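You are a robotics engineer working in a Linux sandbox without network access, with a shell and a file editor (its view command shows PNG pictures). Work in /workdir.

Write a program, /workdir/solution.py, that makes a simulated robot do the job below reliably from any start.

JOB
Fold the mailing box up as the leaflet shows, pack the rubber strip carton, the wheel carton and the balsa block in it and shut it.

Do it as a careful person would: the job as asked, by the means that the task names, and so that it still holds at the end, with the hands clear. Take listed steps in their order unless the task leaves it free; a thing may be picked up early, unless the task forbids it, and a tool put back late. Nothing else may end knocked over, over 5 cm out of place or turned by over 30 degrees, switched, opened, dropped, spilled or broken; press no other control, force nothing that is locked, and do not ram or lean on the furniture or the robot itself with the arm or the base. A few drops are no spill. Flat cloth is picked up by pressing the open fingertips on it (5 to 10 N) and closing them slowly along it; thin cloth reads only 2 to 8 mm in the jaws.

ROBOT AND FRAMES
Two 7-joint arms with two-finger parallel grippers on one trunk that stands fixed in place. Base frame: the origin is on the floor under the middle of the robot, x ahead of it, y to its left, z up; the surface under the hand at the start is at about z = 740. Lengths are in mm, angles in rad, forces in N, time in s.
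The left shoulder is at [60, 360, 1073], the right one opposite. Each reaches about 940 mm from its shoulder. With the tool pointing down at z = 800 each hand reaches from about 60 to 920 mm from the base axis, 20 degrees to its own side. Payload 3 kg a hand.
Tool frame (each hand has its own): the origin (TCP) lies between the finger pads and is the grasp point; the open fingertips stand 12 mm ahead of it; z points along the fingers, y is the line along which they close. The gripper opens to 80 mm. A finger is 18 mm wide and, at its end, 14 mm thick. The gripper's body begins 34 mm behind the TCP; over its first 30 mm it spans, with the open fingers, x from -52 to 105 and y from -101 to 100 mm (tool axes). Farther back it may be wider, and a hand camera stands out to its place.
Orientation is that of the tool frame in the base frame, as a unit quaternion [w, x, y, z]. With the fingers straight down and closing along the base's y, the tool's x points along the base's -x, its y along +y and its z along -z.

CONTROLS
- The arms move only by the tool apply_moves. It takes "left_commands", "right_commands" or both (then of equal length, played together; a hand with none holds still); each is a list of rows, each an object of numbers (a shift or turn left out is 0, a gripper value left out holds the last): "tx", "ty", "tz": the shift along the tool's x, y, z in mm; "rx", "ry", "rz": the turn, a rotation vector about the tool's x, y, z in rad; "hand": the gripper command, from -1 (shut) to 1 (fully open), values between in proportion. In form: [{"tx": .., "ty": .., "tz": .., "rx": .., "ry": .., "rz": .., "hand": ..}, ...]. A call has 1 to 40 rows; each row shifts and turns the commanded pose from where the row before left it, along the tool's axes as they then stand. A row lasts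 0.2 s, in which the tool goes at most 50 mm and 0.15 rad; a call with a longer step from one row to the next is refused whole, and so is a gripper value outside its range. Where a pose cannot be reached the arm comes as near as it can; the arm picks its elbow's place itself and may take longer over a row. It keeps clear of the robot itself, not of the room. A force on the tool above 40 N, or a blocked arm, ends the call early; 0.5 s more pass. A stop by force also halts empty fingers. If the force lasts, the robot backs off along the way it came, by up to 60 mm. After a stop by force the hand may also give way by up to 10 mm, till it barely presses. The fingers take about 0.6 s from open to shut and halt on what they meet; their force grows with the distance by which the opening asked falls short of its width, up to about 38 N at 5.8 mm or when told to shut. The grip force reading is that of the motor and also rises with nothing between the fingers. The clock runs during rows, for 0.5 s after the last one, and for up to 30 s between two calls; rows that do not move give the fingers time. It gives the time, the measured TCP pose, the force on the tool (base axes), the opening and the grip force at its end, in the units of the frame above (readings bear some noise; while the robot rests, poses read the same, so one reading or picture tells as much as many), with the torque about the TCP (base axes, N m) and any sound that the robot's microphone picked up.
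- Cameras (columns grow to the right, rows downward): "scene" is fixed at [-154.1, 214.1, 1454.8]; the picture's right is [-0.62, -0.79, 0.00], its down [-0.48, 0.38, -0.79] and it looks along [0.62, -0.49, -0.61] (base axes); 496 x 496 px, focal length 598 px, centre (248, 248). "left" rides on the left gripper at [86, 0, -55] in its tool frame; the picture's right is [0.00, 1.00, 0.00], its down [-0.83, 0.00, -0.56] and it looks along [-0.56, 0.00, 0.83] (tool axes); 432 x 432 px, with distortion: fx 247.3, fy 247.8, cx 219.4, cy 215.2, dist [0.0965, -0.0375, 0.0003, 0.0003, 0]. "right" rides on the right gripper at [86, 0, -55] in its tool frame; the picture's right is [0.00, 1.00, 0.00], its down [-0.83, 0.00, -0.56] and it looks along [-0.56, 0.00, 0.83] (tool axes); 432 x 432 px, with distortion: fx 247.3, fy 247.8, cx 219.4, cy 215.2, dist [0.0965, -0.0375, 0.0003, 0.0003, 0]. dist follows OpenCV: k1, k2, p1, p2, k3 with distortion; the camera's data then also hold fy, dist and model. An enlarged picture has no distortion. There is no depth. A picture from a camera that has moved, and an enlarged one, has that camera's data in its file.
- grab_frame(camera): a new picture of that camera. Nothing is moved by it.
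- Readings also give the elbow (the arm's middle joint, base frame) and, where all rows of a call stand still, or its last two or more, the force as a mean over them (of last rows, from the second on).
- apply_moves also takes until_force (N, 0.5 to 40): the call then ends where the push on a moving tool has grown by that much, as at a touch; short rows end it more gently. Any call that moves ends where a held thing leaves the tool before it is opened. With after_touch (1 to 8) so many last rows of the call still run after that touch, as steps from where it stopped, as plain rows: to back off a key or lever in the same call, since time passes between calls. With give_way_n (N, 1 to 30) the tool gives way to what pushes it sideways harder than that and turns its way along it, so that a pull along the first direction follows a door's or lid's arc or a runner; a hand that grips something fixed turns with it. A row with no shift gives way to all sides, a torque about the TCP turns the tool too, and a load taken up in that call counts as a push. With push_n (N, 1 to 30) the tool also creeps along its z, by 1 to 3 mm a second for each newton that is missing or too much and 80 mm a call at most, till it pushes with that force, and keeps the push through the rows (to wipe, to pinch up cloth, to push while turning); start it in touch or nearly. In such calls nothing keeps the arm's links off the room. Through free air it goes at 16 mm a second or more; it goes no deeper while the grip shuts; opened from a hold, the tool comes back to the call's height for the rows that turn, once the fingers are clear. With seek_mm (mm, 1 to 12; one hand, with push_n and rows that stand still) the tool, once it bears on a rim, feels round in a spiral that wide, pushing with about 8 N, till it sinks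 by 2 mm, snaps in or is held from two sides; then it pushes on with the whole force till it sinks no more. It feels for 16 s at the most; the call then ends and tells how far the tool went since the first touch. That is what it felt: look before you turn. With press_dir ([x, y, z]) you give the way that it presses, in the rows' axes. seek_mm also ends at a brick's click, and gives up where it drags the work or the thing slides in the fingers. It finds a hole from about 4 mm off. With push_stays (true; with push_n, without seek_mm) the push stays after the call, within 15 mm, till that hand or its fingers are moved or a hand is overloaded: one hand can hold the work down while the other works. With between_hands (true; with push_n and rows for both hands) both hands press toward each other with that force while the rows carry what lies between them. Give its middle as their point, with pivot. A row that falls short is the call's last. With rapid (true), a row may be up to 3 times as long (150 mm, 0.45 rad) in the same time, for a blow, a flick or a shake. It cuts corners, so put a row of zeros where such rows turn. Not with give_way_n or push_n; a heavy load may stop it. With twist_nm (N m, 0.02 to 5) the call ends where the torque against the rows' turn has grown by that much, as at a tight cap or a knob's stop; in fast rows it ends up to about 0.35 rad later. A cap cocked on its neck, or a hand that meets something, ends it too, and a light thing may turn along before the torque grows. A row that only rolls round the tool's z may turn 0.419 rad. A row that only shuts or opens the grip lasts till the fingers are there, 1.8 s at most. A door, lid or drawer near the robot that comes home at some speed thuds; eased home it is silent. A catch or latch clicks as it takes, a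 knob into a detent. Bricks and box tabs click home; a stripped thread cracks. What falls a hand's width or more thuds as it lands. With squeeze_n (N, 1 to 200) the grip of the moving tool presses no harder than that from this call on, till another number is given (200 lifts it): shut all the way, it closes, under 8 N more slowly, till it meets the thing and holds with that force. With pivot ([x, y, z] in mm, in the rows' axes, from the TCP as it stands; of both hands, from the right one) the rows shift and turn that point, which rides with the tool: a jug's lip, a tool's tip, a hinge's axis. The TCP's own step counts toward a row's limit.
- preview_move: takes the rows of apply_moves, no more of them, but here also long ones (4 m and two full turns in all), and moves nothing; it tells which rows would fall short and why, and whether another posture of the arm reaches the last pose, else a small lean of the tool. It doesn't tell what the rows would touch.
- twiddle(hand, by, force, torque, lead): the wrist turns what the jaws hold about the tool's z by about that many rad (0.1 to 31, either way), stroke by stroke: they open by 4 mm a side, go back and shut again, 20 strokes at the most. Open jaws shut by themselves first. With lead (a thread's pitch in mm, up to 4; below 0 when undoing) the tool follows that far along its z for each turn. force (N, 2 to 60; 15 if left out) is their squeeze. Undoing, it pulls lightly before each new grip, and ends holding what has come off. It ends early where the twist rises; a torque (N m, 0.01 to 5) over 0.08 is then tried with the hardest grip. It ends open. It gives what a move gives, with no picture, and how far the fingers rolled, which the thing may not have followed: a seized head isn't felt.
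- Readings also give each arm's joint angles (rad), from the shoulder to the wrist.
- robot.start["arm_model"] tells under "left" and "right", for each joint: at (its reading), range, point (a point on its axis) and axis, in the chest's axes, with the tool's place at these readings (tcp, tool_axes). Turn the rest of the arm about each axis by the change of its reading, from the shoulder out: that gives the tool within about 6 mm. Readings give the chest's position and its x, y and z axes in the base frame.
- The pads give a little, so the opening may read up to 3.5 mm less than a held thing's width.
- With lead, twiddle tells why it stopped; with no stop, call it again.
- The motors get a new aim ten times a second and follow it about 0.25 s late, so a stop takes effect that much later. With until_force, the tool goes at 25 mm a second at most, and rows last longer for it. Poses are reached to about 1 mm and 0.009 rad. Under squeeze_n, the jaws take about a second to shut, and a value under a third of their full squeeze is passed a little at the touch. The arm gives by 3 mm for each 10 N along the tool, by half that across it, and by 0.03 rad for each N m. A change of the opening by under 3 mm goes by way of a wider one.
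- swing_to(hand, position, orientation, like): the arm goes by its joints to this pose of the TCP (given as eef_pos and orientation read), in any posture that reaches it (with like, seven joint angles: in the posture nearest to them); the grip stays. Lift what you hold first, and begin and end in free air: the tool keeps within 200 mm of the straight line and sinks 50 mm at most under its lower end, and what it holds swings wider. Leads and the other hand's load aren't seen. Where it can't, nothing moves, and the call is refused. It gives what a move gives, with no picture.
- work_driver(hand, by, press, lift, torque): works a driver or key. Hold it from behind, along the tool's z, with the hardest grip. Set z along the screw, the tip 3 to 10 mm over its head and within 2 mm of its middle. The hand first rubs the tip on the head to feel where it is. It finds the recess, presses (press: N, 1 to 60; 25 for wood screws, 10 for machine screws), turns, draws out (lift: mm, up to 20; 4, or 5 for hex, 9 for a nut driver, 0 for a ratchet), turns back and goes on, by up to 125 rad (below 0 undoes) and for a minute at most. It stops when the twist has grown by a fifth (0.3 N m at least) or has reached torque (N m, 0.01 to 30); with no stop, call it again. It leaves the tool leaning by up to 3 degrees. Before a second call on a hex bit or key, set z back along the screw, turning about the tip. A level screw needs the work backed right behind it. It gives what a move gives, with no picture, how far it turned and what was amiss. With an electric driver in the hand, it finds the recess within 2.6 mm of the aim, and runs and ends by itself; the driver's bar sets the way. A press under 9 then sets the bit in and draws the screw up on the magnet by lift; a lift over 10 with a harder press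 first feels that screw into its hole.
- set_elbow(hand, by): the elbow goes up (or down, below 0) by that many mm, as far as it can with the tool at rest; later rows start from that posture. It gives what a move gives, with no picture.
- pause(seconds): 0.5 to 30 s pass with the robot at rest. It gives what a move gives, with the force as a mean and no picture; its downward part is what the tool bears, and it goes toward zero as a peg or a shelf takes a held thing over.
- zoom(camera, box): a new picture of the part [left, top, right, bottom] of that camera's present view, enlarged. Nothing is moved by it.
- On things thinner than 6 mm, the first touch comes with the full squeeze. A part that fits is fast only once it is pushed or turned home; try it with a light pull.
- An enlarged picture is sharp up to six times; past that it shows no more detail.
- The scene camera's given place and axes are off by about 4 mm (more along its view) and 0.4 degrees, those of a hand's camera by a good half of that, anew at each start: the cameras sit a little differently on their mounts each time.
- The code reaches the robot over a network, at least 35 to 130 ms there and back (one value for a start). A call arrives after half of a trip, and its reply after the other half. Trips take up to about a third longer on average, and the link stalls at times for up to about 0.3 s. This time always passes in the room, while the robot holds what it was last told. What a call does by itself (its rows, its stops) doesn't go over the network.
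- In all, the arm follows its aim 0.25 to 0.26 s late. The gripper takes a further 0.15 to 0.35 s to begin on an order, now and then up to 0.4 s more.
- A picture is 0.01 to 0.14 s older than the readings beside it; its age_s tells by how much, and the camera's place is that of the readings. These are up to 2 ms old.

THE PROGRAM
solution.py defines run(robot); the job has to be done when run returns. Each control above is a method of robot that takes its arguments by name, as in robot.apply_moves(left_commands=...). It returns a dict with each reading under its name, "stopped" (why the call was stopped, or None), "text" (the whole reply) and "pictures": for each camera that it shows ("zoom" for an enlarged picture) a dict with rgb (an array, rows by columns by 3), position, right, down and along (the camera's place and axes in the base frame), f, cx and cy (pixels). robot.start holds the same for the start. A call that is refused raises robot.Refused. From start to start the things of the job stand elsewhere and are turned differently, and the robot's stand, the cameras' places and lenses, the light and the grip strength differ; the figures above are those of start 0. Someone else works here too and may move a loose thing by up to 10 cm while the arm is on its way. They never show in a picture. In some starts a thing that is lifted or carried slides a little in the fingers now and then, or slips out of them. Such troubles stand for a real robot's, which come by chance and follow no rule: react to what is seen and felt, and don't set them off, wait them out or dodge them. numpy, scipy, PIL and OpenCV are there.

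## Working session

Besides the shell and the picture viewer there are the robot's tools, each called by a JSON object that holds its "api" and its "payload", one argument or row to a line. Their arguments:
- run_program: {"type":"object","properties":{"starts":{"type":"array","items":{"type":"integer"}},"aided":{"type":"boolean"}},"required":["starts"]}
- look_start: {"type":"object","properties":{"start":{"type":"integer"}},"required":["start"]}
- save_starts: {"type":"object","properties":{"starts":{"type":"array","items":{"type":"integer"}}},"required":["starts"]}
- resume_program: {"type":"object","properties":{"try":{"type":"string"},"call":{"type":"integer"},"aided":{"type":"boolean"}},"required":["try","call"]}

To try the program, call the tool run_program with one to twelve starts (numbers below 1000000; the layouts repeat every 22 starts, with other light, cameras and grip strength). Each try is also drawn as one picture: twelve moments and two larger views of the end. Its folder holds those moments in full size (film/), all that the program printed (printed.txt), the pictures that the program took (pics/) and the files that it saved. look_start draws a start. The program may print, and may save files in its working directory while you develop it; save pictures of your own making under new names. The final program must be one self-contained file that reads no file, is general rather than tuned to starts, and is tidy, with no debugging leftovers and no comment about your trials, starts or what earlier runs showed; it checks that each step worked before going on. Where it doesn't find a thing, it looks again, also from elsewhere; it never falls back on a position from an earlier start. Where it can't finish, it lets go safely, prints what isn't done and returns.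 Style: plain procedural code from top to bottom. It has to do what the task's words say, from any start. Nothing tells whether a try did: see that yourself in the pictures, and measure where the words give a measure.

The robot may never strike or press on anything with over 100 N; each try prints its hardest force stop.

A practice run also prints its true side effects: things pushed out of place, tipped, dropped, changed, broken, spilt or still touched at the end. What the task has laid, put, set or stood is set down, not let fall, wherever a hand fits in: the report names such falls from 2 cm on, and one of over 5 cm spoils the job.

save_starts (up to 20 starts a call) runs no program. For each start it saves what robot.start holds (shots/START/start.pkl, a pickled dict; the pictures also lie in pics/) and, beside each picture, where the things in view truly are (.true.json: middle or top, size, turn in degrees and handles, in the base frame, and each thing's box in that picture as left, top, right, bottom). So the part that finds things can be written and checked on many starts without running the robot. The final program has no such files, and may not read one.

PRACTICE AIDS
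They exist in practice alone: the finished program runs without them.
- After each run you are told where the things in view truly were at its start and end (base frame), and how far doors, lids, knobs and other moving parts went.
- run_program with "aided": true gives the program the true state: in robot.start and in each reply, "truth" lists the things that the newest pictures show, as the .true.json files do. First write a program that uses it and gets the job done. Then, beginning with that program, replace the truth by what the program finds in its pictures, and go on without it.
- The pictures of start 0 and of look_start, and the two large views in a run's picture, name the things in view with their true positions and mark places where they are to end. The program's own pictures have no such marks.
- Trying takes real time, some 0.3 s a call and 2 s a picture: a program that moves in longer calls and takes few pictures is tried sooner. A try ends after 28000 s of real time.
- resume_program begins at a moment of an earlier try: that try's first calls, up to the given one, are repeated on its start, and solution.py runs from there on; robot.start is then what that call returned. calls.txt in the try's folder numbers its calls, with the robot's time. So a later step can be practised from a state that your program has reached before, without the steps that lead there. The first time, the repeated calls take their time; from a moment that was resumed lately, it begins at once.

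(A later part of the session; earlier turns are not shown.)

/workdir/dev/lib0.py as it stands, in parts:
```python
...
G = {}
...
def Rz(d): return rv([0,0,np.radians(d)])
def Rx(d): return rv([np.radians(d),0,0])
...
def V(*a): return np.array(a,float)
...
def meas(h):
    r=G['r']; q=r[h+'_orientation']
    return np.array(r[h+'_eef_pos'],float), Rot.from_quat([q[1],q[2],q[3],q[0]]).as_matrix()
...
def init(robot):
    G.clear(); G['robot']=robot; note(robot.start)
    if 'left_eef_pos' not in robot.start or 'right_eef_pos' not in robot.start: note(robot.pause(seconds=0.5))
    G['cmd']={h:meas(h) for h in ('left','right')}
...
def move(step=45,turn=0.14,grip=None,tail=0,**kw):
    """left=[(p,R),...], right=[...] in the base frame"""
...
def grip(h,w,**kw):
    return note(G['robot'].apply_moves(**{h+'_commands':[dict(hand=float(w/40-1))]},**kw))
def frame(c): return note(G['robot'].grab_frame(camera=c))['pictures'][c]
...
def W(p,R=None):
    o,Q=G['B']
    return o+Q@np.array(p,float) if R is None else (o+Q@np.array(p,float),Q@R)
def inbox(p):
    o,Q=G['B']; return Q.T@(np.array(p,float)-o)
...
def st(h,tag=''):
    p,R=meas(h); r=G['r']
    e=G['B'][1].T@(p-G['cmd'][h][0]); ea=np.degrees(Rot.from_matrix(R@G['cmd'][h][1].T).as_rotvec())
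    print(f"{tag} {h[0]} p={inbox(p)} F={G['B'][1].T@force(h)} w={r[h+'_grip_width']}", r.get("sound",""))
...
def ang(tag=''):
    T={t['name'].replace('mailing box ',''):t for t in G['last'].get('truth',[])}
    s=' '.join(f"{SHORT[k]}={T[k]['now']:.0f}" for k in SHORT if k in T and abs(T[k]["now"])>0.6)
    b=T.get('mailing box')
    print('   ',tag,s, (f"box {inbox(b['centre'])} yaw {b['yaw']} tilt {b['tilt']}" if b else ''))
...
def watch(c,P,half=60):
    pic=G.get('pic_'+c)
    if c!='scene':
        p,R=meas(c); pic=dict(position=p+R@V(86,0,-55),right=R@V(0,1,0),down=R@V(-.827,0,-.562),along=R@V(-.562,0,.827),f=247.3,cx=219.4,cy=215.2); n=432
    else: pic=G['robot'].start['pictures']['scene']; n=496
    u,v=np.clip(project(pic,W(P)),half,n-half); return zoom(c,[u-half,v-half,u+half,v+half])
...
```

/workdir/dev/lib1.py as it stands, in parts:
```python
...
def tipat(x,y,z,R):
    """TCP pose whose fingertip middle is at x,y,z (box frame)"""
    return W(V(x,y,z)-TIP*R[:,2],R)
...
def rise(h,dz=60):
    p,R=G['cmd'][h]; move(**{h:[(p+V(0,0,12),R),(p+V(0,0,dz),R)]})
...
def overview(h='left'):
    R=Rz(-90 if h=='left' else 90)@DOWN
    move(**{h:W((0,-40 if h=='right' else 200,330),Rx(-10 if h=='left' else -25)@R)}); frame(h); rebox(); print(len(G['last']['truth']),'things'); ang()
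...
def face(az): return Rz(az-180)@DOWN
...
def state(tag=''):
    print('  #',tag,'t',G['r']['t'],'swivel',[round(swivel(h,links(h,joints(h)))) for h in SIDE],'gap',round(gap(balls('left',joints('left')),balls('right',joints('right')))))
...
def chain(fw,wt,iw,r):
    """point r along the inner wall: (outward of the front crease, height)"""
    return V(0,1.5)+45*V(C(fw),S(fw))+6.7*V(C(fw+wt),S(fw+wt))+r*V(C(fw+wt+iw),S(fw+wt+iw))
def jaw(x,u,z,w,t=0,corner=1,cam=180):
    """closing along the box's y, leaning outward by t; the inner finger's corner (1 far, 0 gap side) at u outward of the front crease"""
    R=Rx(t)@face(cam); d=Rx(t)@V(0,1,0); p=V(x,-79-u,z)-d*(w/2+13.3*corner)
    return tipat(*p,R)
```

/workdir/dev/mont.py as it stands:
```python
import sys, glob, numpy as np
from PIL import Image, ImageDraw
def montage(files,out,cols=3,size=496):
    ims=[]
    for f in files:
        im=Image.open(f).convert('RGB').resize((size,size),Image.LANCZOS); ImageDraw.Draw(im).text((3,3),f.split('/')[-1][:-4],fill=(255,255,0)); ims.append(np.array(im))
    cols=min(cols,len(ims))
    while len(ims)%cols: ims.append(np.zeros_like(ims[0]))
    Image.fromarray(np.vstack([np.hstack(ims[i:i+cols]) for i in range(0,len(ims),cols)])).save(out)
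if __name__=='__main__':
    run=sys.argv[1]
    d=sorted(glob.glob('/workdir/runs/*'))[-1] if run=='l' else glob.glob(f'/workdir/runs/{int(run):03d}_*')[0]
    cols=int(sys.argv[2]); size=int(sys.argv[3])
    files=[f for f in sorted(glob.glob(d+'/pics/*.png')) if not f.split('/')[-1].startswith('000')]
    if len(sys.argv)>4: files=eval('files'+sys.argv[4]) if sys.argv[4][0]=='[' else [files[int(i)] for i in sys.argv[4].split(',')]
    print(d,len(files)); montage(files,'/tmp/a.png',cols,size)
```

{"api": "resume_program", "payload": {
  "try": "025_start9",
  "call": 66,
  "aided": true
}}

```text
start 9: the program ran to its end; ended at 151 s after 20 calls; force stops 1, the hardest at 40 N; side effects: spares pack left side is still touched; picture: runs/027_start9/film.png
truly, at the start (base frame, mm): mailing box middle [555.0, 170.0, 741.0], turned -6.0 degrees; rubber strip carton middle [435.0, -98.0, 754.0], turned -69.0 degrees; mailing box inside top [555.0, 172.0, 743.0], turned -6.0 degrees; wheel carton middle [573.0, -171.0, 753.0], turned 136.0 degrees; balsa block middle [555.0, -82.0, 752.0], turned 163.0 degrees; mailing box back wall middle [565.0, 271.0, 741.0], turned to -0.0 degrees (shut 90.0, open 0.0); mailing box lid middle [574.0, 367.0, 741.0], turned to 0.0 degrees (shut 90.0, open 0.0); mailing box right back ear middle [683.0, 259.0, 741.0], turned to 0.0 degrees (shut 90.0, open 0.0); mailing box right lid wing middle [683.0, 359.0, 741.0], turned to 0.0 degrees (shut 90.0, open 0.0); mailing box left back ear middle [446.0, 283.0, 741.0], turned to 0.0 degrees (shut 90.0, open 0.0); mailing box left lid wing middle [466.0, 381.0, 741.0], turned to 0.0 degrees (shut 90.0, open 0.0); polishing cloth middle [443.0, -361.0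, 754.0], its own corners [[332.0, -288.0, 755.0], [358.0, -375.0, 741.0], [558.0, -382.0, 741.0], [502.0, -273.0, 741.0]], 38% lying open; mailing box lid flap middle [583.0, 459.0, 741.0], turned to 0.0 degrees (shut 90.0, open 0.0); mailing box right side middle [673.0, 158.0, 741.0], turned to 0.0 degrees (shut 90.0, open 0.0); mailing box left side middle [436.0, 182.0, 741.0], turned to 0.0 degrees (shut 90.0, open 0.0); box leaflet middle [827.0, 112.0, 873.0], turned -97.0 degrees
truly, at the end (base frame, mm): mailing box middle [490.0, 165.0, 742.0], turned 0.0 degrees; rubber strip carton middle [435.0, -99.0, 754.0], turned -69.0 degrees; wheel carton middle [573.0, -171.0, 753.0], turned 136.0 degrees; balsa block middle [554.0, -86.0, 752.0], turned 169.0 degrees; mailing box left back ear middle [418.0, 244.0, 764.0], turned to 81.2 degrees (shut 90.0, open 0.0); mailing box inner wall middle [490.0, 11.0, 742.0], turned to -0.0 degrees (shut 90.0, open 0.0); mailing box left side middle [393.0, 164.0, 764.0], turned to 89.7 degrees (shut 90.0, open 0.0); mailing box wall top middle [490.0, 37.0, 742.0], turned to -0.0 degrees (shut 90.0, open 0.0); mailing box front wall middle [490.0, 63.0, 742.0], turned to 0.1 degrees (shut 90.0, open 0.0); mailing box back wall middle [490.0, 266.0, 742.0], turned to -0.0 degrees (shut 90.0, open 0.0); mailing box left front ear middle [422.0, 84.0, 764.0], turned to 80.1 degrees (shut 90.0, open 0.0); mailing box right front ear middle [565.0, 84.0, 771.0], turned to 80.7 degrees (shut 90.0, open 0.0); mailing box left lid wing middle [381.0, 366.0, 742.0], turned to 0.2 degrees (shut 90.0, open 0.0); mailing box right back ear middle [568.0, 245.0, 770.0], turned to 79.8 degrees (shut 90.0, open 0.0); mailing box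 lid middle [490.0, 363.0, 742.0], turned to 0.0 degrees (shut 90.0, open 0.0); mailing box right side middle [593.0, 165.0, 763.0], turned to 74.6 degrees (shut 90.0, open 0.0)
truly, parts that move: mailing box back wall turns from 90 (shut) to 0 (open) degrees: -0 at the start, -0 to 0.2 on the way, -0 at the end; mailing box lid turns from 90 (shut) to 0 (open) degrees: 0 at the start, -0.2 to 0 on the way, 0 at the end; mailing box right back ear turns from 90 (shut) to 0 (open) degrees: 0 at the start, 0 to 79.8 on the way, 79.8 at the end; mailing box right lid wing turns from 90 (shut) to 0 (open) degrees: 0 at the start, 0 to 0 on the way, 0 at the end; mailing box left back ear turns from 90 (shut) to 0 (open) degrees: 0 at the start, 0 to 81.2 on the way, 81.2 at the end; mailing box left lid wing turns from 90 (shut) to 0 (open) degrees: 0 at the start, 0 to 0.2 on the way, 0.2 at the end; mailing box lid flap turns from 90 (shut) to 0 (open) degrees: 0 at the start, 0 to 0 on the way, 0 at the end; mailing box right side turns from 90 (shut) to 0 (open) degrees: 0 at the start, 0 to 74.6 on the way, 74.6 at the end
(103, 1) r p=[  -5.2 -194.4   12.9] F=[-0.7 -0.1  1.7] w=0.2 
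(101, 1) r p=[  -4.7 -193.3   12.8] F=[-0.2 -0.1 -0.1] w=0.2 
(100, 1) r p=[  -5.5 -192.5   12.4] F=[0.6 0.  0.1] w=0.2 
(99, 1) r p=[  -5.2 -191.4   12.5] F=[0.6 0.4 0.9] w=0.2 
(98, 1) r p=[  -4.7 -190.1   12.7] F=[0.  0.5 0.5] w=0.2 
(97, 1) r p=[  -5.1 -188.8   12.4] F=[ 0.4  0.  -0.6] w=0.2 
(96, 1) r p=[  -5.6 -188.1   12.4] F=[ 0.7 -0.7  0.3] w=0.2 
(95, 1) r p=[  -5.6 -188.    12.4] F=[ 0.9 -2.2 -0.1] w=0.2 
(94, 1) r p=[  -5.  -187.8   12.3] F=[ 1.4 -5.1 -0.9] w=0.2 
(103, 1) r p=[  -4.8 -193.8   12.9] F=[-0.4 -0.3  0.4] w=0.2 
(115, 2) r p=[  -5.  -206.4   13.3] F=[-0.9 -1.5 -0.2] w=0.2 
(115, -1) r p=[  -4.9 -206.6   12.2] F=[-3.4 -3.4  6.4] w=0.2 
(113, -1) r p=[  -4.8 -205.9   12.1] F=[-0.7 -4.6  4.3] w=0.2 
(111, -1) r p=[  -4.6 -205.2   12.4] F=[-3.  -5.9 10.4] w=0.2 
(109, -1) r p=[  -4.3 -202.2   12.3] F=[-1.1 -6.2  9.3] w=0.2 
(107, -1) r p=[  -3.8 -199.2   12.2] F=[-0.4 -4.3  5.9] w=0.2 
(105, -1) r p=[  -3.7 -197.4   12.2] F=[-2.  -3.9  8.5] w=0.2 
(103, -1) r p=[  -4.6 -195.3   12.5] F=[-0.7 -3.5  6.4] w=0.2 
  stopped: stopped in row 1 (right hand): the force on the tool passed its limit at 40 N (the readings are from after the stop); the commanded pose is now the measured one
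(101, -1) r p=[  -4.8 -195.2   12.5] F=[ 0.7 -2.6 -0.7] w=13.4 
     LS=90 RS=75 LFE=80 RFE=81 LBE=81 RBE=80 box [0. 0. 2.] yaw 0.0 tilt 0
```

```bash
cd /workdir/dev; cat > e12.py <<'E'
def run(robot):
    init(robot); G['B']=(V(490,165,740),Rz(0)); h='right'; X=-5
    L=95.5; P=lambda u,z,w=0,t=0,c=1: jaw(X,u,z,w,t,c)
    move(**{h:[P(L+6,1.4),P(L-4,1.4)]},step=2); st(h,'edge')
    e=-inbox(meas(h)[0])[1]-79-13.3-L; print('edge off by',e); r=L+e-51.7
    A=[(0,0,0),(2,1,1),(5,2,1),(9,3,2),(16,5,4),(28,9,7),(42,13,10),(54,16,12)]
    E=[chain(*a,r) for a in A]; pen=[4,4,4,3.5,3,2.5,2,2]
    move(**{h:[P(p[0]-k,p[1]-0.5) for p,k in list(zip(E,pen))[:6]]},step=7); st(h,'up'); ang(); st('left')
    move(**{h:[P(p[0]-k,p[1]-1.5) for p,k in list(zip(E,pen))[6:]]},step=12); st(h,'up'); ang(); st('left')
    move(**{h:[P(E[6][0],E[6][1]-4),P(E[5][0],E[5][1]-5),P(L+4,E[4][1]),P(L+4,12)]},step=15); ang('rest')
    move(**{h:[P(p[0]-2,p[1]-20) for p in E[4:]]},step=10); st(h,'2nd'); ang()
    p=E[-1]; grip(h,40); st(h,'open'); ang()
    for a in ((80,22,14),(90,25,16),(90,36,24),(90,48,34),(90,58,40)):
        p=chain(*a,30); move(**{h:P(p[0]-2,p[1],40,10)},step=8); st(h,a); ang()
    state()
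    for z in (36,28,20):
        move(**{h:P(-28,z,40,5,0)},step=6); st(h,z); ang()
    for w in (30,20,10):
        move(**{h:P(3-w,18,w,0,0)},grip=w,step=3,tail=3); st(h,w); ang()
    grip(h,0); st(h,'shut'); ang(); print([l for l in G['last']['text'].split('\n') if 'click' in l or 'sound' in l]); state()
    grip(h,30); move(**{h:P(-20,100,30,0,0)}); ang('rest')
    move(right=W((-30,-230,150),face(180))); grip('left',45); rise('left',100); ang('free'); overview()
E
./mk lib0.py arm.py lib1.py e12.py
```

```text
(no output)
```

{"api": "resume_program", "payload": {
  "try": "025_start9",
  "call": 66,
  "aided": true
}}

```text
start 9: the program ran to its end; ended at 170 s after 25 calls; force stops 1, the hardest at 42 N; side effects: none; picture: runs/028_start9/film.png
truly, at the start (base frame, mm): mailing box middle [555.0, 170.0, 741.0], turned -6.0 degrees; rubber strip carton middle [435.0, -98.0, 754.0], turned -69.0 degrees; mailing box inside top [555.0, 172.0, 743.0], turned -6.0 degrees; wheel carton middle [573.0, -171.0, 753.0], turned 136.0 degrees; balsa block middle [555.0, -82.0, 752.0], turned 163.0 degrees; mailing box back wall middle [565.0, 271.0, 741.0], turned to -0.0 degrees (shut 90.0, open 0.0); mailing box lid middle [574.0, 367.0, 741.0], turned to 0.0 degrees (shut 90.0, open 0.0); mailing box right back ear middle [683.0, 259.0, 741.0], turned to 0.0 degrees (shut 90.0, open 0.0); mailing box right lid wing middle [683.0, 359.0, 741.0], turned to 0.0 degrees (shut 90.0, open 0.0); mailing box left back ear middle [446.0, 283.0, 741.0], turned to 0.0 degrees (shut 90.0, open 0.0); mailing box left lid wing middle [466.0, 381.0, 741.0], turned to 0.0 degrees (shut 90.0, open 0.0); polishing cloth middle [443.0, -361.0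, 754.0], its own corners [[332.0, -288.0, 755.0], [358.0, -375.0, 741.0], [558.0, -382.0, 741.0], [502.0, -273.0, 741.0]], 38% lying open; mailing box lid flap middle [583.0, 459.0, 741.0], turned to 0.0 degrees (shut 90.0, open 0.0); mailing box right side middle [673.0, 158.0, 741.0], turned to 0.0 degrees (shut 90.0, open 0.0); mailing box left side middle [436.0, 182.0, 741.0], turned to 0.0 degrees (shut 90.0, open 0.0); box leaflet middle [827.0, 112.0, 873.0], turned -97.0 degrees
truly, at the end (base frame, mm): mailing box middle [492.0, 167.0, 741.0], turned 0.0 degrees; rubber strip carton middle [435.0, -99.0, 754.0], turned -69.0 degrees; mailing box inside top [492.0, 169.0, 743.0], turned 0.0 degrees; wheel carton middle [573.0, -171.0, 753.0], turned 136.0 degrees; balsa block middle [554.0, -86.0, 752.0], turned 169.0 degrees; mailing box wall top middle [493.0, 61.0, 780.0], turned to 54.7 degrees (shut 90.0, open 0.0); mailing box inner wall middle [493.0, 79.0, 797.0], turned to 33.9 degrees (shut 90.0, open 0.0); mailing box front wall middle [493.0, 74.0, 759.0], turned to 51.4 degrees (shut 90.0, open 0.0); mailing box left front ear middle [419.0, 86.0, 770.0], turned to 80.3 degrees (shut 90.0, open 0.0); mailing box right front ear middle [566.0, 87.0, 769.0], turned to 80.8 degrees (shut 90.0, open 0.0); mailing box left side middle [390.0, 166.0, 764.0], turned to 76.9 degrees (shut 90.0, open 0.0); mailing box right side middle [593.0, 168.0, 764.0], turned to 78.6 degrees (shut 90.0, open 0.0); polishing cloth middle [443.0, -361.0, 754.0], its own corners [[332.0, -288.0, 755.0], [358.0, -375.0, 741.0], [558.0, -382.0, 741.0], [502.0, -273.0, 741.0]], 38% lying open; mailing box lid middle [490.0, 365.0, 741.0], turned to -0.0 degrees (shut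 90.0, open 0.0); mailing box right back ear middle [568.0, 248.0, 768.0], turned to 79.7 degrees (shut 90.0, open 0.0); mailing box left back ear middle [414.0, 246.0, 769.0], turned to 81.2 degrees (shut 90.0, open 0.0)
truly, parts that move: mailing box back wall turns from 90 (shut) to 0 (open) degrees: -0 at the start, -0.1 to 0.9 on the way, 0 at the end; mailing box lid turns from 90 (shut) to 0 (open) degrees: 0 at the start, -0.2 to 0 on the way, -0 at the end; mailing box right back ear turns from 90 (shut) to 0 (open) degrees: 0 at the start, 0 to 79.8 on the way, 79.7 at the end; mailing box right lid wing turns from 90 (shut) to 0 (open) degrees: 0 at the start, 0 to 0 on the way, 0 at the end; mailing box left back ear turns from 90 (shut) to 0 (open) degrees: 0 at the start, 0 to 81.2 on the way, 81.2 at the end; mailing box left lid wing turns from 90 (shut) to 0 (open) degrees: 0 at the start, 0 to 0.2 on the way, 0.2 at the end; mailing box lid flap turns from 90 (shut) to 0 (open) degrees: 0 at the start, 0 to 0 on the way, 0 at the end; mailing box right side turns from 90 (shut) to 0 (open) degrees: 0 at the start, 0 to 90.5 on the way, 78.6 at the end
LS=90 RS=74 LFE=89 RFE=85 LBE=81 RBE=80 FW=77 WT=12 IW=9 box [0. 1. 1.] yaw 1.0 tilt 0
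(80, 22, 14) r p=[  -4.5 -105.3   83. ] F=[ 1.1 -2.6 -2.5] w=39.3 
     LS=91 RS=74 LFE=90 RFE=92 LBE=81 RBE=80 FW=91 WT=10 IW=6 BW=1 box [2. 3. 5.] yaw 2.0 tilt 2
(90, 25, 16) r p=[ -3.4 -92.5  79.7] F=[ 3.  -8.  -0.7] w=38.3 
     LS=91 RS=75 LFE=111 RFE=97 LBE=81 RBE=80 FW=92 WT=26 IW=12 BW=1 box [3. 4. 5.] yaw 3.0 tilt 2
(90, 36, 24) r p=[ -3.5 -83.6  73.2] F=[ 2.  -5.4  0.5] w=38.8 
     LS=91 RS=76 LFE=114 RFE=103 LBE=81 RBE=80 FW=92 WT=45 IW=12 box [3. 5. 3.] yaw 3.0 tilt 1
(90, 48, 34) r p=[ -2.7 -78.1  62.6] F=[ 1.7 -6.2  4.2] w=39.0 
     LS=90 RS=81 LFE=114 RFE=108 LBE=81 RBE=80 FW=92 WT=62 IW=11 box [3. 5. 1.] yaw 3.0 tilt 0
(90, 58, 40) r p=[ -2.9 -77.   58.2] F=[ 2.6 -9.2 14.9] w=39.0 
     LS=90 RS=85 LFE=113 RFE=109 LBE=81 RBE=80 FW=92 WT=74 IW=11 box [3. 5. 1.] yaw 3.0 tilt 0
  #  t 151.1 swivel [34, 24] gap 47
36 r p=[ -2.5 -72.5  56.6] F=[-0.7 -9.6 23.7] w=38.4 
     LS=90 RS=90 LFE=110 RFE=111 LBE=81 RBE=80 FW=92 WT=85 IW=10 box [3. 5. 1.] yaw 3.0 tilt 0
  stopped: stopped in row 2 (right hand): the force on the tool passed its limit at 42 N (the readings are from after the stop); the commanded pose is now the measured one
28 r p=[ -0.7 -70.6  58. ] F=[ 0.8 -2.2  3.2] w=40.5 
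     LS=90 RS=88 LFE=94 RFE=95 LBE=81 RBE=80 FW=91 WT=82 IW=8 box [5. 5. 2.] yaw 2.0 tilt 0
20 r p=[ -5.3 -70.   30.7] F=[0.1 3.  4.3] w=38.1 
     LS=90 RS=90 LFE=90 RFE=92 LBE=81 RBE=80 FW=90 WT=98 IW=44 box [2. 0. 1.] yaw 0.0 tilt 0
  gap 11
30 r p=[ -6.1 -65.8  29.4] F=[0.2 1.2 3.2] w=30.6 
     LS=90 RS=90 LFE=90 RFE=90 LBE=81 RBE=80 FW=90 WT=98 IW=46 box [1. 0. 1.] yaw 0.0 tilt 0
  gap 16
20 r p=[ -7.  -70.3  29.5] F=[-1.4  3.5  1.2] w=21.9 
     LS=90 RS=90 LFE=90 RFE=90 LBE=81 RBE=80 FW=90 WT=98 IW=59 box [ 1. -1.  1.] yaw 0.0 tilt 0
  gap 21
10 r p=[ -6.9 -73.3  30.1] F=[-1.8  7.3  1.9] w=20.2 
     LS=90 RS=90 LFE=90 RFE=90 LBE=81 RBE=80 FW=89 WT=95 IW=64 box [ 1. -2.  2.] yaw 0.0 tilt 0
shut r p=[ -6.9 -73.4  30.1] F=[-2.8  8.   3. ] w=20.2 
     LS=90 RS=90 LFE=90 RFE=90 LBE=81 RBE=80 FW=89 WT=95 IW=64 box [ 1. -2.  2.] yaw 0.0 tilt 0
[]
  #  t 160.2 swivel [34, 23] gap 18
  gap 24
    rest LS=90 RS=79 LFE=87 RFE=81 LBE=81 RBE=80 FW=52 WT=55 IW=34 box [2. 2. 1.] yaw 0.0 tilt 0
    free LS=77 LFE=80 RFE=81 LBE=81 RBE=80 FW=51 WT=55 IW=34 box [2. 2. 1.] yaw 0.0 tilt 0
16 things
     LS=77 RS=79 LFE=80 RFE=81 LBE=81 RBE=80 FW=51 WT=55 IW=34 box [0. 0. 1.] yaw 0.0 tilt 0
```

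```bash
cd /workdir; cat $(ls -d runs/* | tail -1)/printed.txt | sed 's/LBE=[0-9]* //; s/RBE=[0-9]* //'
```

```text
edge r p=[  -3.  -186.8   12.5] F=[ 0.6 -8.9  2.9] w=0.2 
edge off by -0.9999999999999858
up r p=[  -3.9 -167.4   66.4] F=[ 3.9 -5.1  0.1] w=0.2 
     LS=89 RS=75 LFE=81 RFE=81 FW=23 WT=14 IW=13 box [0. 0. 1.] yaw 0.0 tilt 0
 l p=[-97.4  49.8  32.3] F=[-6.2  3.6 19.4] w=2.9 
up r p=[  -4.  -125.3   97.1] F=[ 0.4 -3.6  2.7] w=0.2 
     LS=90 RS=75 LFE=88 RFE=81 FW=57 WT=15 IW=11 box [0. 0. 1.] yaw 0.0 tilt 0
 l p=[-96.8  49.9  32.2] F=[-2.9  3.  21.2] w=2.9 
    rest LS=90 RS=75 LFE=84 RFE=81 FW=25 WT=4 IW=1 box [0. 0. 1.] yaw 0.0 tilt 0
2nd r p=[  -4.7 -125.3   78. ] F=[-0.4 -3.1  3.2] w=0.2 
     LS=90 RS=75 LFE=88 RFE=81 FW=64 WT=12 IW=8 box [0. 1. 1.] yaw 1.0 tilt 0
open r p=[  -4.9 -125.3   78.3] F=[-0.5 -1.1  2.9] w=39.4 
     LS=90 RS=74 LFE=89 RFE=85 FW=77 WT=12 IW=9 box [0. 1. 1.] yaw 1.0 tilt 0
(80, 22, 14) r p=[  -4.5 -105.3   83. ] F=[ 1.1 -2.6 -2.5] w=39.3 
     LS=91 RS=74 LFE=90 RFE=92 FW=91 WT=10 IW=6 BW=1 box [2. 3. 5.] yaw 2.0 tilt 2
(90, 25, 16) r p=[ -3.4 -92.5  79.7] F=[ 3.  -8.  -0.7] w=38.3 
     LS=91 RS=75 LFE=111 RFE=97 FW=92 WT=26 IW=12 BW=1 box [3. 4. 5.] yaw 3.0 tilt 2
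(90, 36, 24) r p=[ -3.5 -83.6  73.2] F=[ 2.  -5.4  0.5] w=38.8 
     LS=91 RS=76 LFE=114 RFE=103 FW=92 WT=45 IW=12 box [3. 5. 3.] yaw 3.0 tilt 1
(90, 48, 34) r p=[ -2.7 -78.1  62.6] F=[ 1.7 -6.2  4.2] w=39.0 
     LS=90 RS=81 LFE=114 RFE=108 FW=92 WT=62 IW=11 box [3. 5. 1.] yaw 3.0 tilt 0
(90, 58, 40) r p=[ -2.9 -77.   58.2] F=[ 2.6 -9.2 14.9] w=39.0 
     LS=90 RS=85 LFE=113 RFE=109 FW=92 WT=74 IW=11 box [3. 5. 1.] yaw 3.0 tilt 0
  #  t 151.1 swivel [34, 24] gap 47
36 r p=[ -2.5 -72.5  56.6] F=[-0.7 -9.6 23.7] w=38.4 
     LS=90 RS=90 LFE=110 RFE=111 FW=92 WT=85 IW=10 box [3. 5. 1.] yaw 3.0 tilt 0
  stopped: stopped in row 2 (right hand): the force on the tool passed its limit at 42 N (the readings are from after the stop); the commanded pose is now the measured one
28 r p=[ -0.7 -70.6  58. ] F=[ 0.8 -2.2  3.2] w=40.5 
     LS=90 RS=88 LFE=94 RFE=95 FW=91 WT=82 IW=8 box [5. 5. 2.] yaw 2.0 tilt 0
20 r p=[ -5.3 -70.   30.7] F=[0.1 3.  4.3] w=38.1 
     LS=90 RS=90 LFE=90 RFE=92 FW=90 WT=98 IW=44 box [2. 0. 1.] yaw 0.0 tilt 0
  gap 11
30 r p=[ -6.1 -65.8  29.4] F=[0.2 1.2 3.2] w=30.6 
     LS=90 RS=90 LFE=90 RFE=90 FW=90 WT=98 IW=46 box [1. 0. 1.] yaw 0.0 tilt 0
  gap 16
20 r p=[ -7.  -70.3  29.5] F=[-1.4  3.5  1.2] w=21.9 
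     LS=90 RS=90 LFE=90 RFE=90 FW=90 WT=98 IW=59 box [ 1. -1.  1.] yaw 0.0 tilt 0
  gap 21
10 r p=[ -6.9 -73.3  30.1] F=[-1.8  7.3  1.9] w=20.2 
     LS=90 RS=90 LFE=90 RFE=90 FW=89 WT=95 IW=64 box [ 1. -2.  2.] yaw 0.0 tilt 0
shut r p=[ -6.9 -73.4  30.1] F=[-2.8  8.   3. ] w=20.2 
     LS=90 RS=90 LFE=90 RFE=90 FW=89 WT=95 IW=64 box [ 1. -2.  2.] yaw 0.0 tilt 0
[]
  #  t 160.2 swivel [34, 23] gap 18
  gap 24
    rest LS=90 RS=79 LFE=87 RFE=81 FW=52 WT=55 IW=34 box [2. 2. 1.] yaw 0.0 tilt 0
    free LS=77 LFE=80 RFE=81 FW=51 WT=55 IW=34 box [2. 2. 1.] yaw 0.0 tilt 0
16 things
     LS=77 RS=79 LFE=80 RFE=81 FW=51 WT=55 IW=34 box [0. 0. 1.] yaw 0.0 tilt 0
```

```bash
cd /workdir/dev; sed -n 67,92p ../runs/028_start9/calls.txt | tr '\n' ';'; cat > e13.py <<'E'
def run(robot):
    init(robot); G['B']=(V(490,165,740),Rz(0)); h='right'; X=-5
    print({k:v for k,v in G['r'].items() if 'grasp' in k or 'width' in k})
    frame('right'); watch('right',(-50,-60,10),60); watch('right',(50,-65,5),50); frame('left'); watch('left',(0,-60,10),70)
    for t in G['last']['truth']:
        if 'wall' in t['name']: print(t['name'],inbox(t['centre']),inbox(t['pivot']),t['now'])
E
./mk lib0.py arm.py lib1.py e13.py
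```

```text
67 135.3 s apply_moves;68 138.3 s apply_moves;69 139.8 s apply_moves;70 142.0 s apply_moves;71 144.8 s apply_moves;72 145.9 s apply_moves;73 147.1 s apply_moves;74 148.2 s apply_moves;75 149.2 s apply_moves;76 150.2 s apply_moves;77 151.1 s apply_moves;78 152.1 s apply_moves;79 153.2 s apply_moves;80 154.8 s apply_moves;81 156.3 s apply_moves;82 157.9 s apply_moves;83 159.4 s apply_moves;84 160.2 s apply_moves;85 161.8 s apply_moves;86 162.9 s apply_moves;87 164.4 s apply_moves;88 166.5 s apply_moves;89 168.4 s apply_moves;90 170.2 s apply_moves;91 170.2 s grab_frame;
```

{"api": "resume_program", "payload": {
  "try": "028_start9",
  "call": 84,
  "aided": true
}}

```text
start 9: the program ran to its end; ended at 160 s after 5 calls; force stops 1, the hardest at 42 N; side effects: spares pack front is still touched; spares pack inner is still touched; spares pack left side is still touched; picture: runs/029_start9/film.png
truly, at the start (base frame, mm): mailing box middle [555.0, 170.0, 741.0], turned -6.0 degrees; rubber strip carton middle [435.0, -98.0, 754.0], turned -69.0 degrees; mailing box inside top [555.0, 172.0, 743.0], turned -6.0 degrees; wheel carton middle [573.0, -171.0, 753.0], turned 136.0 degrees; balsa block middle [555.0, -82.0, 752.0], turned 163.0 degrees; mailing box back wall middle [565.0, 271.0, 741.0], turned to -0.0 degrees (shut 90.0, open 0.0); mailing box lid middle [574.0, 367.0, 741.0], turned to 0.0 degrees (shut 90.0, open 0.0); mailing box right back ear middle [683.0, 259.0, 741.0], turned to 0.0 degrees (shut 90.0, open 0.0); mailing box right lid wing middle [683.0, 359.0, 741.0], turned to 0.0 degrees (shut 90.0, open 0.0); mailing box left back ear middle [446.0, 283.0, 741.0], turned to 0.0 degrees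 (shut 90.0, open 0.0); mailing box left lid wing middle [466.0, 381.0, 741.0], turned to 0.0 degrees (shut 90.0, open 0.0); polishing cloth middle [443.0, -361.0, 754.0], its own corners [[332.0, -288.0, 755.0], [358.0, -375.0, 741.0], [558.0, -382.0, 741.0], [502.0, -273.0, 741.0]], 38% lying open; mailing box lid flap middle [583.0, 459.0, 741.0], turned to 0.0 degrees (shut 90.0, open 0.0); mailing box right side middle [673.0, 158.0, 741.0], turned to 0.0 degrees (shut 90.0, open 0.0); mailing box left side middle [436.0, 182.0, 741.0], turned to 0.0 degrees (shut 90.0, open 0.0); box leaflet middle [827.0, 112.0, 873.0], turned -97.0 degrees
truly, at the end (base frame, mm): mailing box middle [491.0, 163.0, 742.0], turned 0.0 degrees; rubber strip carton middle [435.0, -99.0, 754.0], turned -69.0 degrees; mailing box inside top [491.0, 164.0, 743.0], turned 0.0 degrees; mailing box inner wall middle [491.0, 98.0, 766.0], turned to 64.6 degrees (shut 90.0, open 0.0); mailing box front wall middle [490.0, 83.0, 764.0], turned to 88.6 degrees (shut 90.0, open 0.0); mailing box wall top middle [490.0, 86.0, 787.0], turned to 94.6 degrees (shut 90.0, open 0.0); mailing box left back ear middle [420.0, 243.0, 764.0], turned to 81.2 degrees (shut 90.0, open 0.0); mailing box left side middle [394.0, 163.0, 764.0], turned to 89.8 degrees (shut 90.0, open 0.0); mailing box left front ear middle [422.0, 87.0, 764.0], turned to 89.5 degrees (shut 90.0, open 0.0); mailing box back wall middle [492.0, 265.0, 741.0], turned to 0.1 degrees (shut 90.0, open 0.0); mailing box right side middle [588.0, 162.0, 764.0], turned to 89.9 degrees (shut 90.0, open 0.0); mailing box left lid wing middle [383.0, 365.0, 742.0], turned to 0.2 degrees (shut 90.0, open 0.0); mailing box right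 back ear middle [563.0, 242.0, 764.0], turned to 79.8 degrees (shut 90.0, open 0.0); mailing box lid middle [493.0, 361.0, 742.0], turned to -0.0 degrees (shut 90.0, open 0.0); mailing box right lid wing middle [602.0, 363.0, 742.0], turned to 0.2 degrees (shut 90.0, open 0.0); mailing box lid flap middle [493.0, 453.0, 742.0], turned to 0.3 degrees (shut 90.0, open 0.0)
truly, parts that move: mailing box back wall turns from 90 (shut) to 0 (open) degrees: -0 at the start, -0.1 to 0.9 on the way, 0.1 at the end; mailing box lid turns from 90 (shut) to 0 (open) degrees: 0 at the start, -0.2 to 0 on the way, -0 at the end; mailing box right back ear turns from 90 (shut) to 0 (open) degrees: 0 at the start, 0 to 79.8 on the way, 79.8 at the end; mailing box right lid wing turns from 90 (shut) to 0 (open) degrees: 0 at the start, 0 to 0.2 on the way, 0.2 at the end; mailing box left back ear turns from 90 (shut) to 0 (open) degrees: 0 at the start, 0 to 81.2 on the way, 81.2 at the end; mailing box left lid wing turns from 90 (shut) to 0 (open) degrees: 0 at the start, 0 to 0.2 on the way, 0.2 at the end; mailing box lid flap turns from 90 (shut) to 0 (open) degrees: 0 at the start, 0 to 0.3 on the way, 0.3 at the end; mailing box right side turns from 90 (shut) to 0 (open) degrees: 0 at the start, 0 to 90.5 on the way, 89.9 at the end
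{'left_grip_width': 2.6, 'left_grasp_force': 22.9, 'right_grip_width': 20.0, 'right_grasp_force': 21.4}
mailing box inner wall [  1. -67.  26.] [  1. -76.  46.] 64.6
mailing box front wall [  0. -82.  24.] [  0. -81.   2.] 88.6
mailing box wall top [  0. -79.  47.] [  0. -82.  47.] 94.6
mailing box back wall [  2. 100.   1.] [ 2. 77.  1.] 0.1
```

```bash
cd /workdir/dev; python mont.py l 3 450
```

```text
/workdir/runs/029_start9 5
```

View /tmp/a.png

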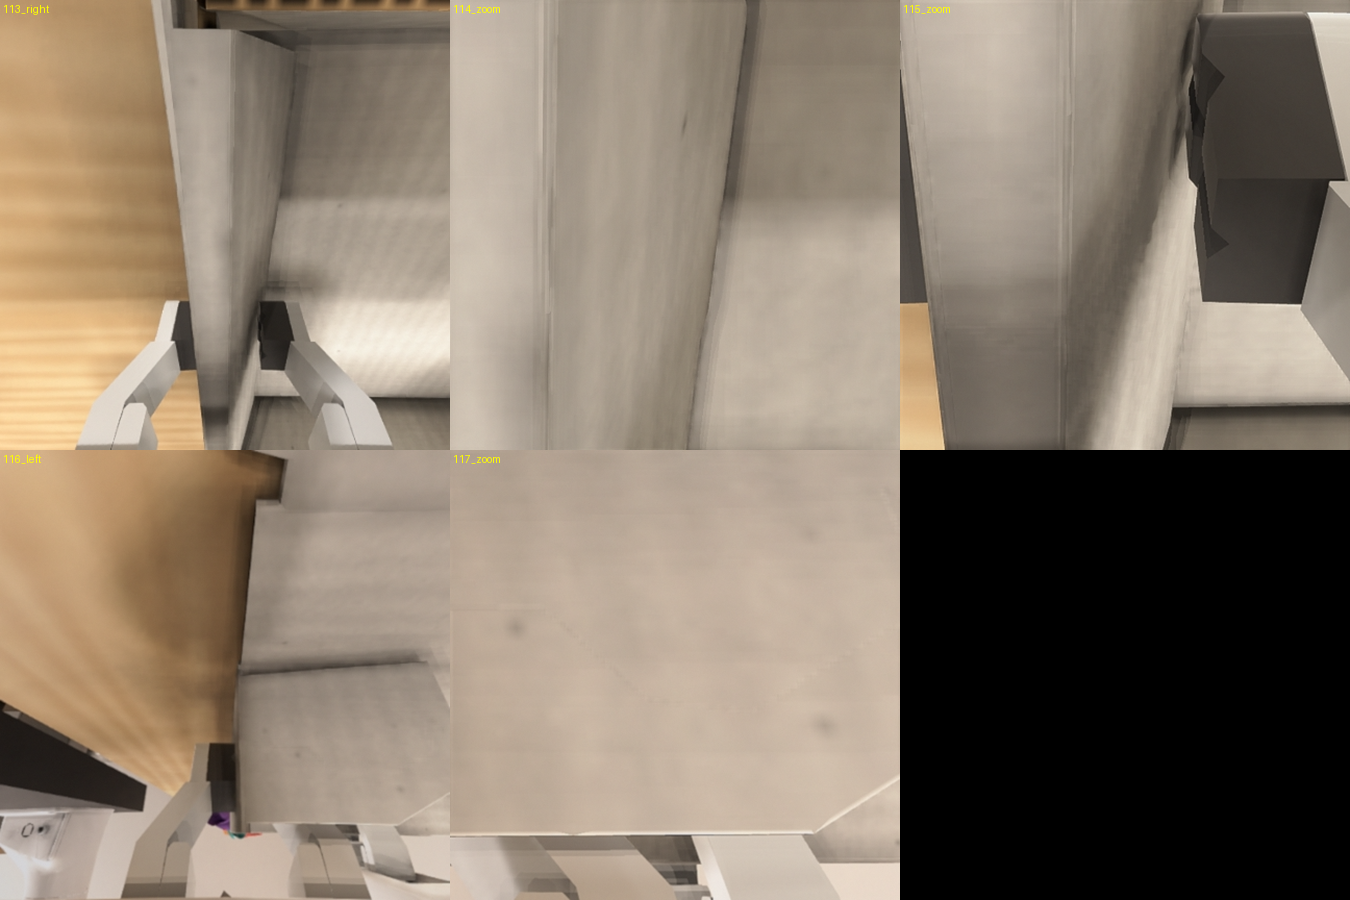

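```bash
cd /workdir/dev; cat > e13.py <<'E'
def rep(tag):
    T={t['name'].replace('mailing box ',''):t for t in G['last'].get('truth',[])}
    st('right',tag); print('     ',[T[k]['now'] for k in ('front wall','wall top','inner wall','right side') if k in T],G['r']['right_grasp_force'],inbox(T['mailing box']['centre']),T['mailing box']['tilt'])
def run(robot):
    init(robot); G['B']=(V(490,165,740),Rz(0)); h='right'; X=-5
    frame('right')
    P=lambda y,z,t=0: tipat(X,y,z,Rx(t)@face(180))
    grip(h,32); rep('open'); move(**{h:P(-70,6)},step=4); rep('down')
    grip(h,20); rep('20'); move(**{h:P(-75,6)},grip=0,step=3,tail=4); rep('shut')
    for t in (-5,5,10,0): move(**{h:P(-75,6,t)},turn=0.04); rep(('tilt',t))
    for z in (9,12,6): move(**{h:P(-75,z)},step=2); rep(('z',z))
    grip(h,30); rep('open')
E
./mk lib0.py arm.py lib1.py e13.py
```

```text
(no output)
```

{"api": "resume_program", "payload": {
  "try": "028_start9",
  "call": 84,
  "aided": true
}}

```text
start 9: the program ran to its end; ended at 177 s after 13 calls; force stops 0; side effects: spares pack left side is still touched; picture: runs/030_start9/film.png
truly, at the start (base frame, mm): mailing box middle [555.0, 170.0, 741.0], turned -6.0 degrees; rubber strip carton middle [435.0, -98.0, 754.0], turned -69.0 degrees; mailing box inside top [555.0, 172.0, 743.0], turned -6.0 degrees; wheel carton middle [573.0, -171.0, 753.0], turned 136.0 degrees; balsa block middle [555.0, -82.0, 752.0], turned 163.0 degrees; mailing box back wall middle [565.0, 271.0, 741.0], turned to -0.0 degrees (shut 90.0, open 0.0); mailing box lid middle [574.0, 367.0, 741.0], turned to 0.0 degrees (shut 90.0, open 0.0); mailing box right back ear middle [683.0, 259.0, 741.0], turned to 0.0 degrees (shut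 90.0, open 0.0); mailing box right lid wing middle [683.0, 359.0, 741.0], turned to 0.0 degrees (shut 90.0, open 0.0); mailing box left back ear middle [446.0, 283.0, 741.0], turned to 0.0 degrees (shut 90.0, open 0.0); mailing box left lid wing middle [466.0, 381.0, 741.0], turned to 0.0 degrees (shut 90.0, open 0.0); polishing cloth middle [443.0, -361.0, 754.0], its own corners [[332.0, -288.0, 755.0], [358.0, -375.0, 741.0], [558.0, -382.0, 741.0], [502.0, -273.0, 741.0]], 38% lying open; mailing box lid flap middle [583.0, 459.0, 741.0], turned to 0.0 degrees (shut 90.0, open 0.0); mailing box right side middle [673.0, 158.0, 741.0], turned to 0.0 degrees (shut 90.0, open 0.0); mailing box left side middle [436.0, 182.0, 741.0], turned to 0.0 degrees (shut 90.0, open 0.0); box leaflet middle [827.0, 112.0, 873.0], turned -97.0 degrees
truly, at the end (base frame, mm): mailing box middle [492.0, 166.0, 742.0], turned 0.0 degrees; rubber strip carton middle [435.0, -99.0, 754.0], turned -69.0 degrees; mailing box inside top [492.0, 167.0, 743.0], turned 0.0 degrees; mailing box front wall middle [492.0, 87.0, 765.0], turned to 89.4 degrees (shut 90.0, open 0.0); mailing box inner wall middle [492.0, 94.0, 766.0], turned to 98.9 degrees (shut 90.0, open 0.0); mailing box wall top middle [492.0, 90.0, 788.0], turned to 80.0 degrees (shut 90.0, open 0.0); mailing box left back ear middle [420.0, 245.0, 764.0], turned to 81.2 degrees (shut 90.0, open 0.0); mailing box left side middle [395.0, 165.0, 764.0], turned to 89.7 degrees (shut 90.0, open 0.0); mailing box left front ear middle [424.0, 90.0, 765.0], turned to 89.6 degrees (shut 90.0, open 0.0); mailing box back wall middle [492.0, 268.0, 741.0], turned to 0.2 degrees (shut 90.0, open 0.0); mailing box right side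 middle [589.0, 166.0, 764.0], turned to 88.7 degrees (shut 90.0, open 0.0); mailing box left lid wing middle [382.0, 367.0, 742.0], turned to 0.3 degrees (shut 90.0, open 0.0); mailing box right back ear middle [564.0, 246.0, 764.0], turned to 79.7 degrees (shut 90.0, open 0.0); mailing box lid middle [491.0, 364.0, 742.0], turned to -0.0 degrees (shut 90.0, open 0.0); mailing box right lid wing middle [600.0, 367.0, 742.0], turned to 0.2 degrees (shut 90.0, open 0.0); mailing box lid flap middle [491.0, 456.0, 742.0], turned to 0.3 degrees (shut 90.0, open 0.0)
truly, parts that move: mailing box back wall turns from 90 (shut) to 0 (open) degrees: -0 at the start, -0 to 1 on the way, 0.2 at the end; mailing box lid turns from 90 (shut) to 0 (open) degrees: 0 at the start, -0.1 to 0 on the way, -0 at the end; mailing box right back ear turns from 90 (shut) to 0 (open) degrees: 0 at the start, 0 to 79.8 on the way, 79.7 at the end; mailing box right lid wing turns from 90 (shut) to 0 (open) degrees: 0 at the start, 0 to 0.2 on the way, 0.2 at the end; mailing box left back ear turns from 90 (shut) to 0 (open) degrees: 0 at the start, 0 to 81.2 on the way, 81.2 at the end; mailing box left lid wing turns from 90 (shut) to 0 (open) degrees: 0 at the start, 0 to 0.3 on the way, 0.3 at the end; mailing box lid flap turns from 90 (shut) to 0 (open) degrees: 0 at the start, 0 to 0.3 on the way, 0.3 at the end; mailing box right side turns from 90 (shut) to 0 (open) degrees: 0 at the start, 0 to 89.9 on the way, 88.7 at the end
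open r p=[ -6.8 -71.6  31.8] F=[-0.2  2.4  1.7] w=32.2 
      [87.8, 87.8, 61.2, 89.2] 1.7 [ 1. -1.  1.] 0
  gap 15
down r p=[ -4.3 -73.7  17.6] F=[-0.1  4.4  1.8] w=32.4 
      [88.6, 93.8, 65.6, 89.6] 2.2 [ 1. -2.  1.] 0
20 r p=[ -5.3 -72.7  16.7] F=[-1.1  6.5  0.1] w=23.2 
      [88.5, 89.7, 71.8, 89.3] 9.1 [ 0. -4.  2.] 0
  gap 18
shut r p=[ -5.2 -79.   17.2] F=[0.7 3.5 3.4] w=8.8 
      [90.0, 71.3, 108.9, 88.3] 23.2 [ 0. -3.  1.] 0
  gap 11
('tilt', -5) r p=[ -4.1 -77.8  17.6] F=[0.8 2.3 2. ] w=9.7 
      [90.5, 75.5, 104.8, 88.5] 23.4 [ 1. -2.  2.] 0
  gap 19
('tilt', 5) r p=[ -5.3 -79.3  16.4] F=[-0.3  5.2  0.9] w=9.5 
      [89.7, 75.6, 104.8, 88.5] 22.8 [ 0. -3.  2.] 0
('tilt', 10) r p=[ -5.4 -79.9  15.9] F=[-2.1  7.9  1.8] w=10.9 
      [89.7, 75.5, 104.8, 88.5] 22.8 [ 1. -4.  1.] 0
  gap 19
('tilt', 0) r p=[ -5.  -79.   16.4] F=[0.2 7.1 0.6] w=9.4 
      [89.9, 79.7, 100.8, 88.7] 22.8 [ 0. -3.  2.] 0
  gap 18
('z', 9) r p=[ -5.5 -79.3  17.9] F=[ 1.9  6.3 -1.5] w=9.4 
      [89.6, 79.8, 100.7, 88.7] 23.1 [ 0. -4.  3.] 1
  gap 18
('z', 12) r p=[ -4.8 -79.1  19.8] F=[ 1.3  4.1 -2.1] w=9.4 
      [89.6, 79.5, 101.0, 88.7] 22.7 [ 1. -3.  4.] 1
  gap 19
('z', 6) r p=[ -4.8 -79.3  17. ] F=[-0.5  5.5  2.8] w=9.4 
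      [89.7, 79.9, 100.6, 88.7] 23.3 [ 0. -3.  2.] 0
open r p=[ -5.1 -79.3  16.7] F=[ 0.2  0.3 -0.2] w=30.1 
      [89.4, 80.0, 98.9, 88.7] 0.0 [2. 1. 2.] 0
```

```bash
cd /workdir/dev; cat > e12.py <<'E'
def run(robot):
    init(robot); G['B']=(V(490,165,740),Rz(0)); h='right'; X=-5
    L=95.5; P=lambda u,z,w=0,t=0,c=1: jaw(X,u,z,w,t,c)
    move(**{h:[P(L+6,1.4),P(L-4,1.4)]},step=2); st(h,'edge')
    e=-inbox(meas(h)[0])[1]-79-13.3-L; print('edge off by',e); r=L+e-51.7
    A=[(0,0,0),(2,1,1),(5,2,1),(9,3,2),(16,5,4),(28,9,7),(42,13,10),(54,16,12)]
    E=[chain(*a,r) for a in A]; pen=[4,4,4,3.5,3,2.5,2,2]
    move(**{h:[P(p[0]-k,p[1]-0.5) for p,k in list(zip(E,pen))]},step=9); st(h,'up'); ang()
    move(**{h:[P(E[6][0],E[6][1]-4),P(E[5][0],E[5][1]-5),P(L+2,E[4][1]),P(L+2,12)]},step=20); ang('rest')
    move(**{h:[P(p[0]-2,p[1]-16) for p in E[4:]]},step=14); st(h,'2nd'); ang()
    p=E[-1]; grip(h,40); st(h,'open'); ang()
    for a in ((77,20,10),(81,35,11),(84,52,12),(86,70,14),(88,85,18)):
        p=chain(*a,32); move(**{h:P(p[0],p[1],40,8)},step=8); st(h,a); ang()
    for z in (30,20,6):
        move(**{h:P(-27,z,40,0,0)},step=6); st(h,z); ang()
    r=move(**{h:P(-3,6,0,0,0)},grip=0,step=2,tail=3); st(h,'shut'); ang(); print(r['text'][-500:],list(r))
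    grip(h,30); move(**{h:P(-20,100,30,0,0)}); ang('rest')
    move(right=W((-30,-230,150),face(180))); grip('left',45); rise('left',100); ang('free'); overview()
E
./mk lib0.py arm.py lib1.py e12.py
```

```text
(no output)
```

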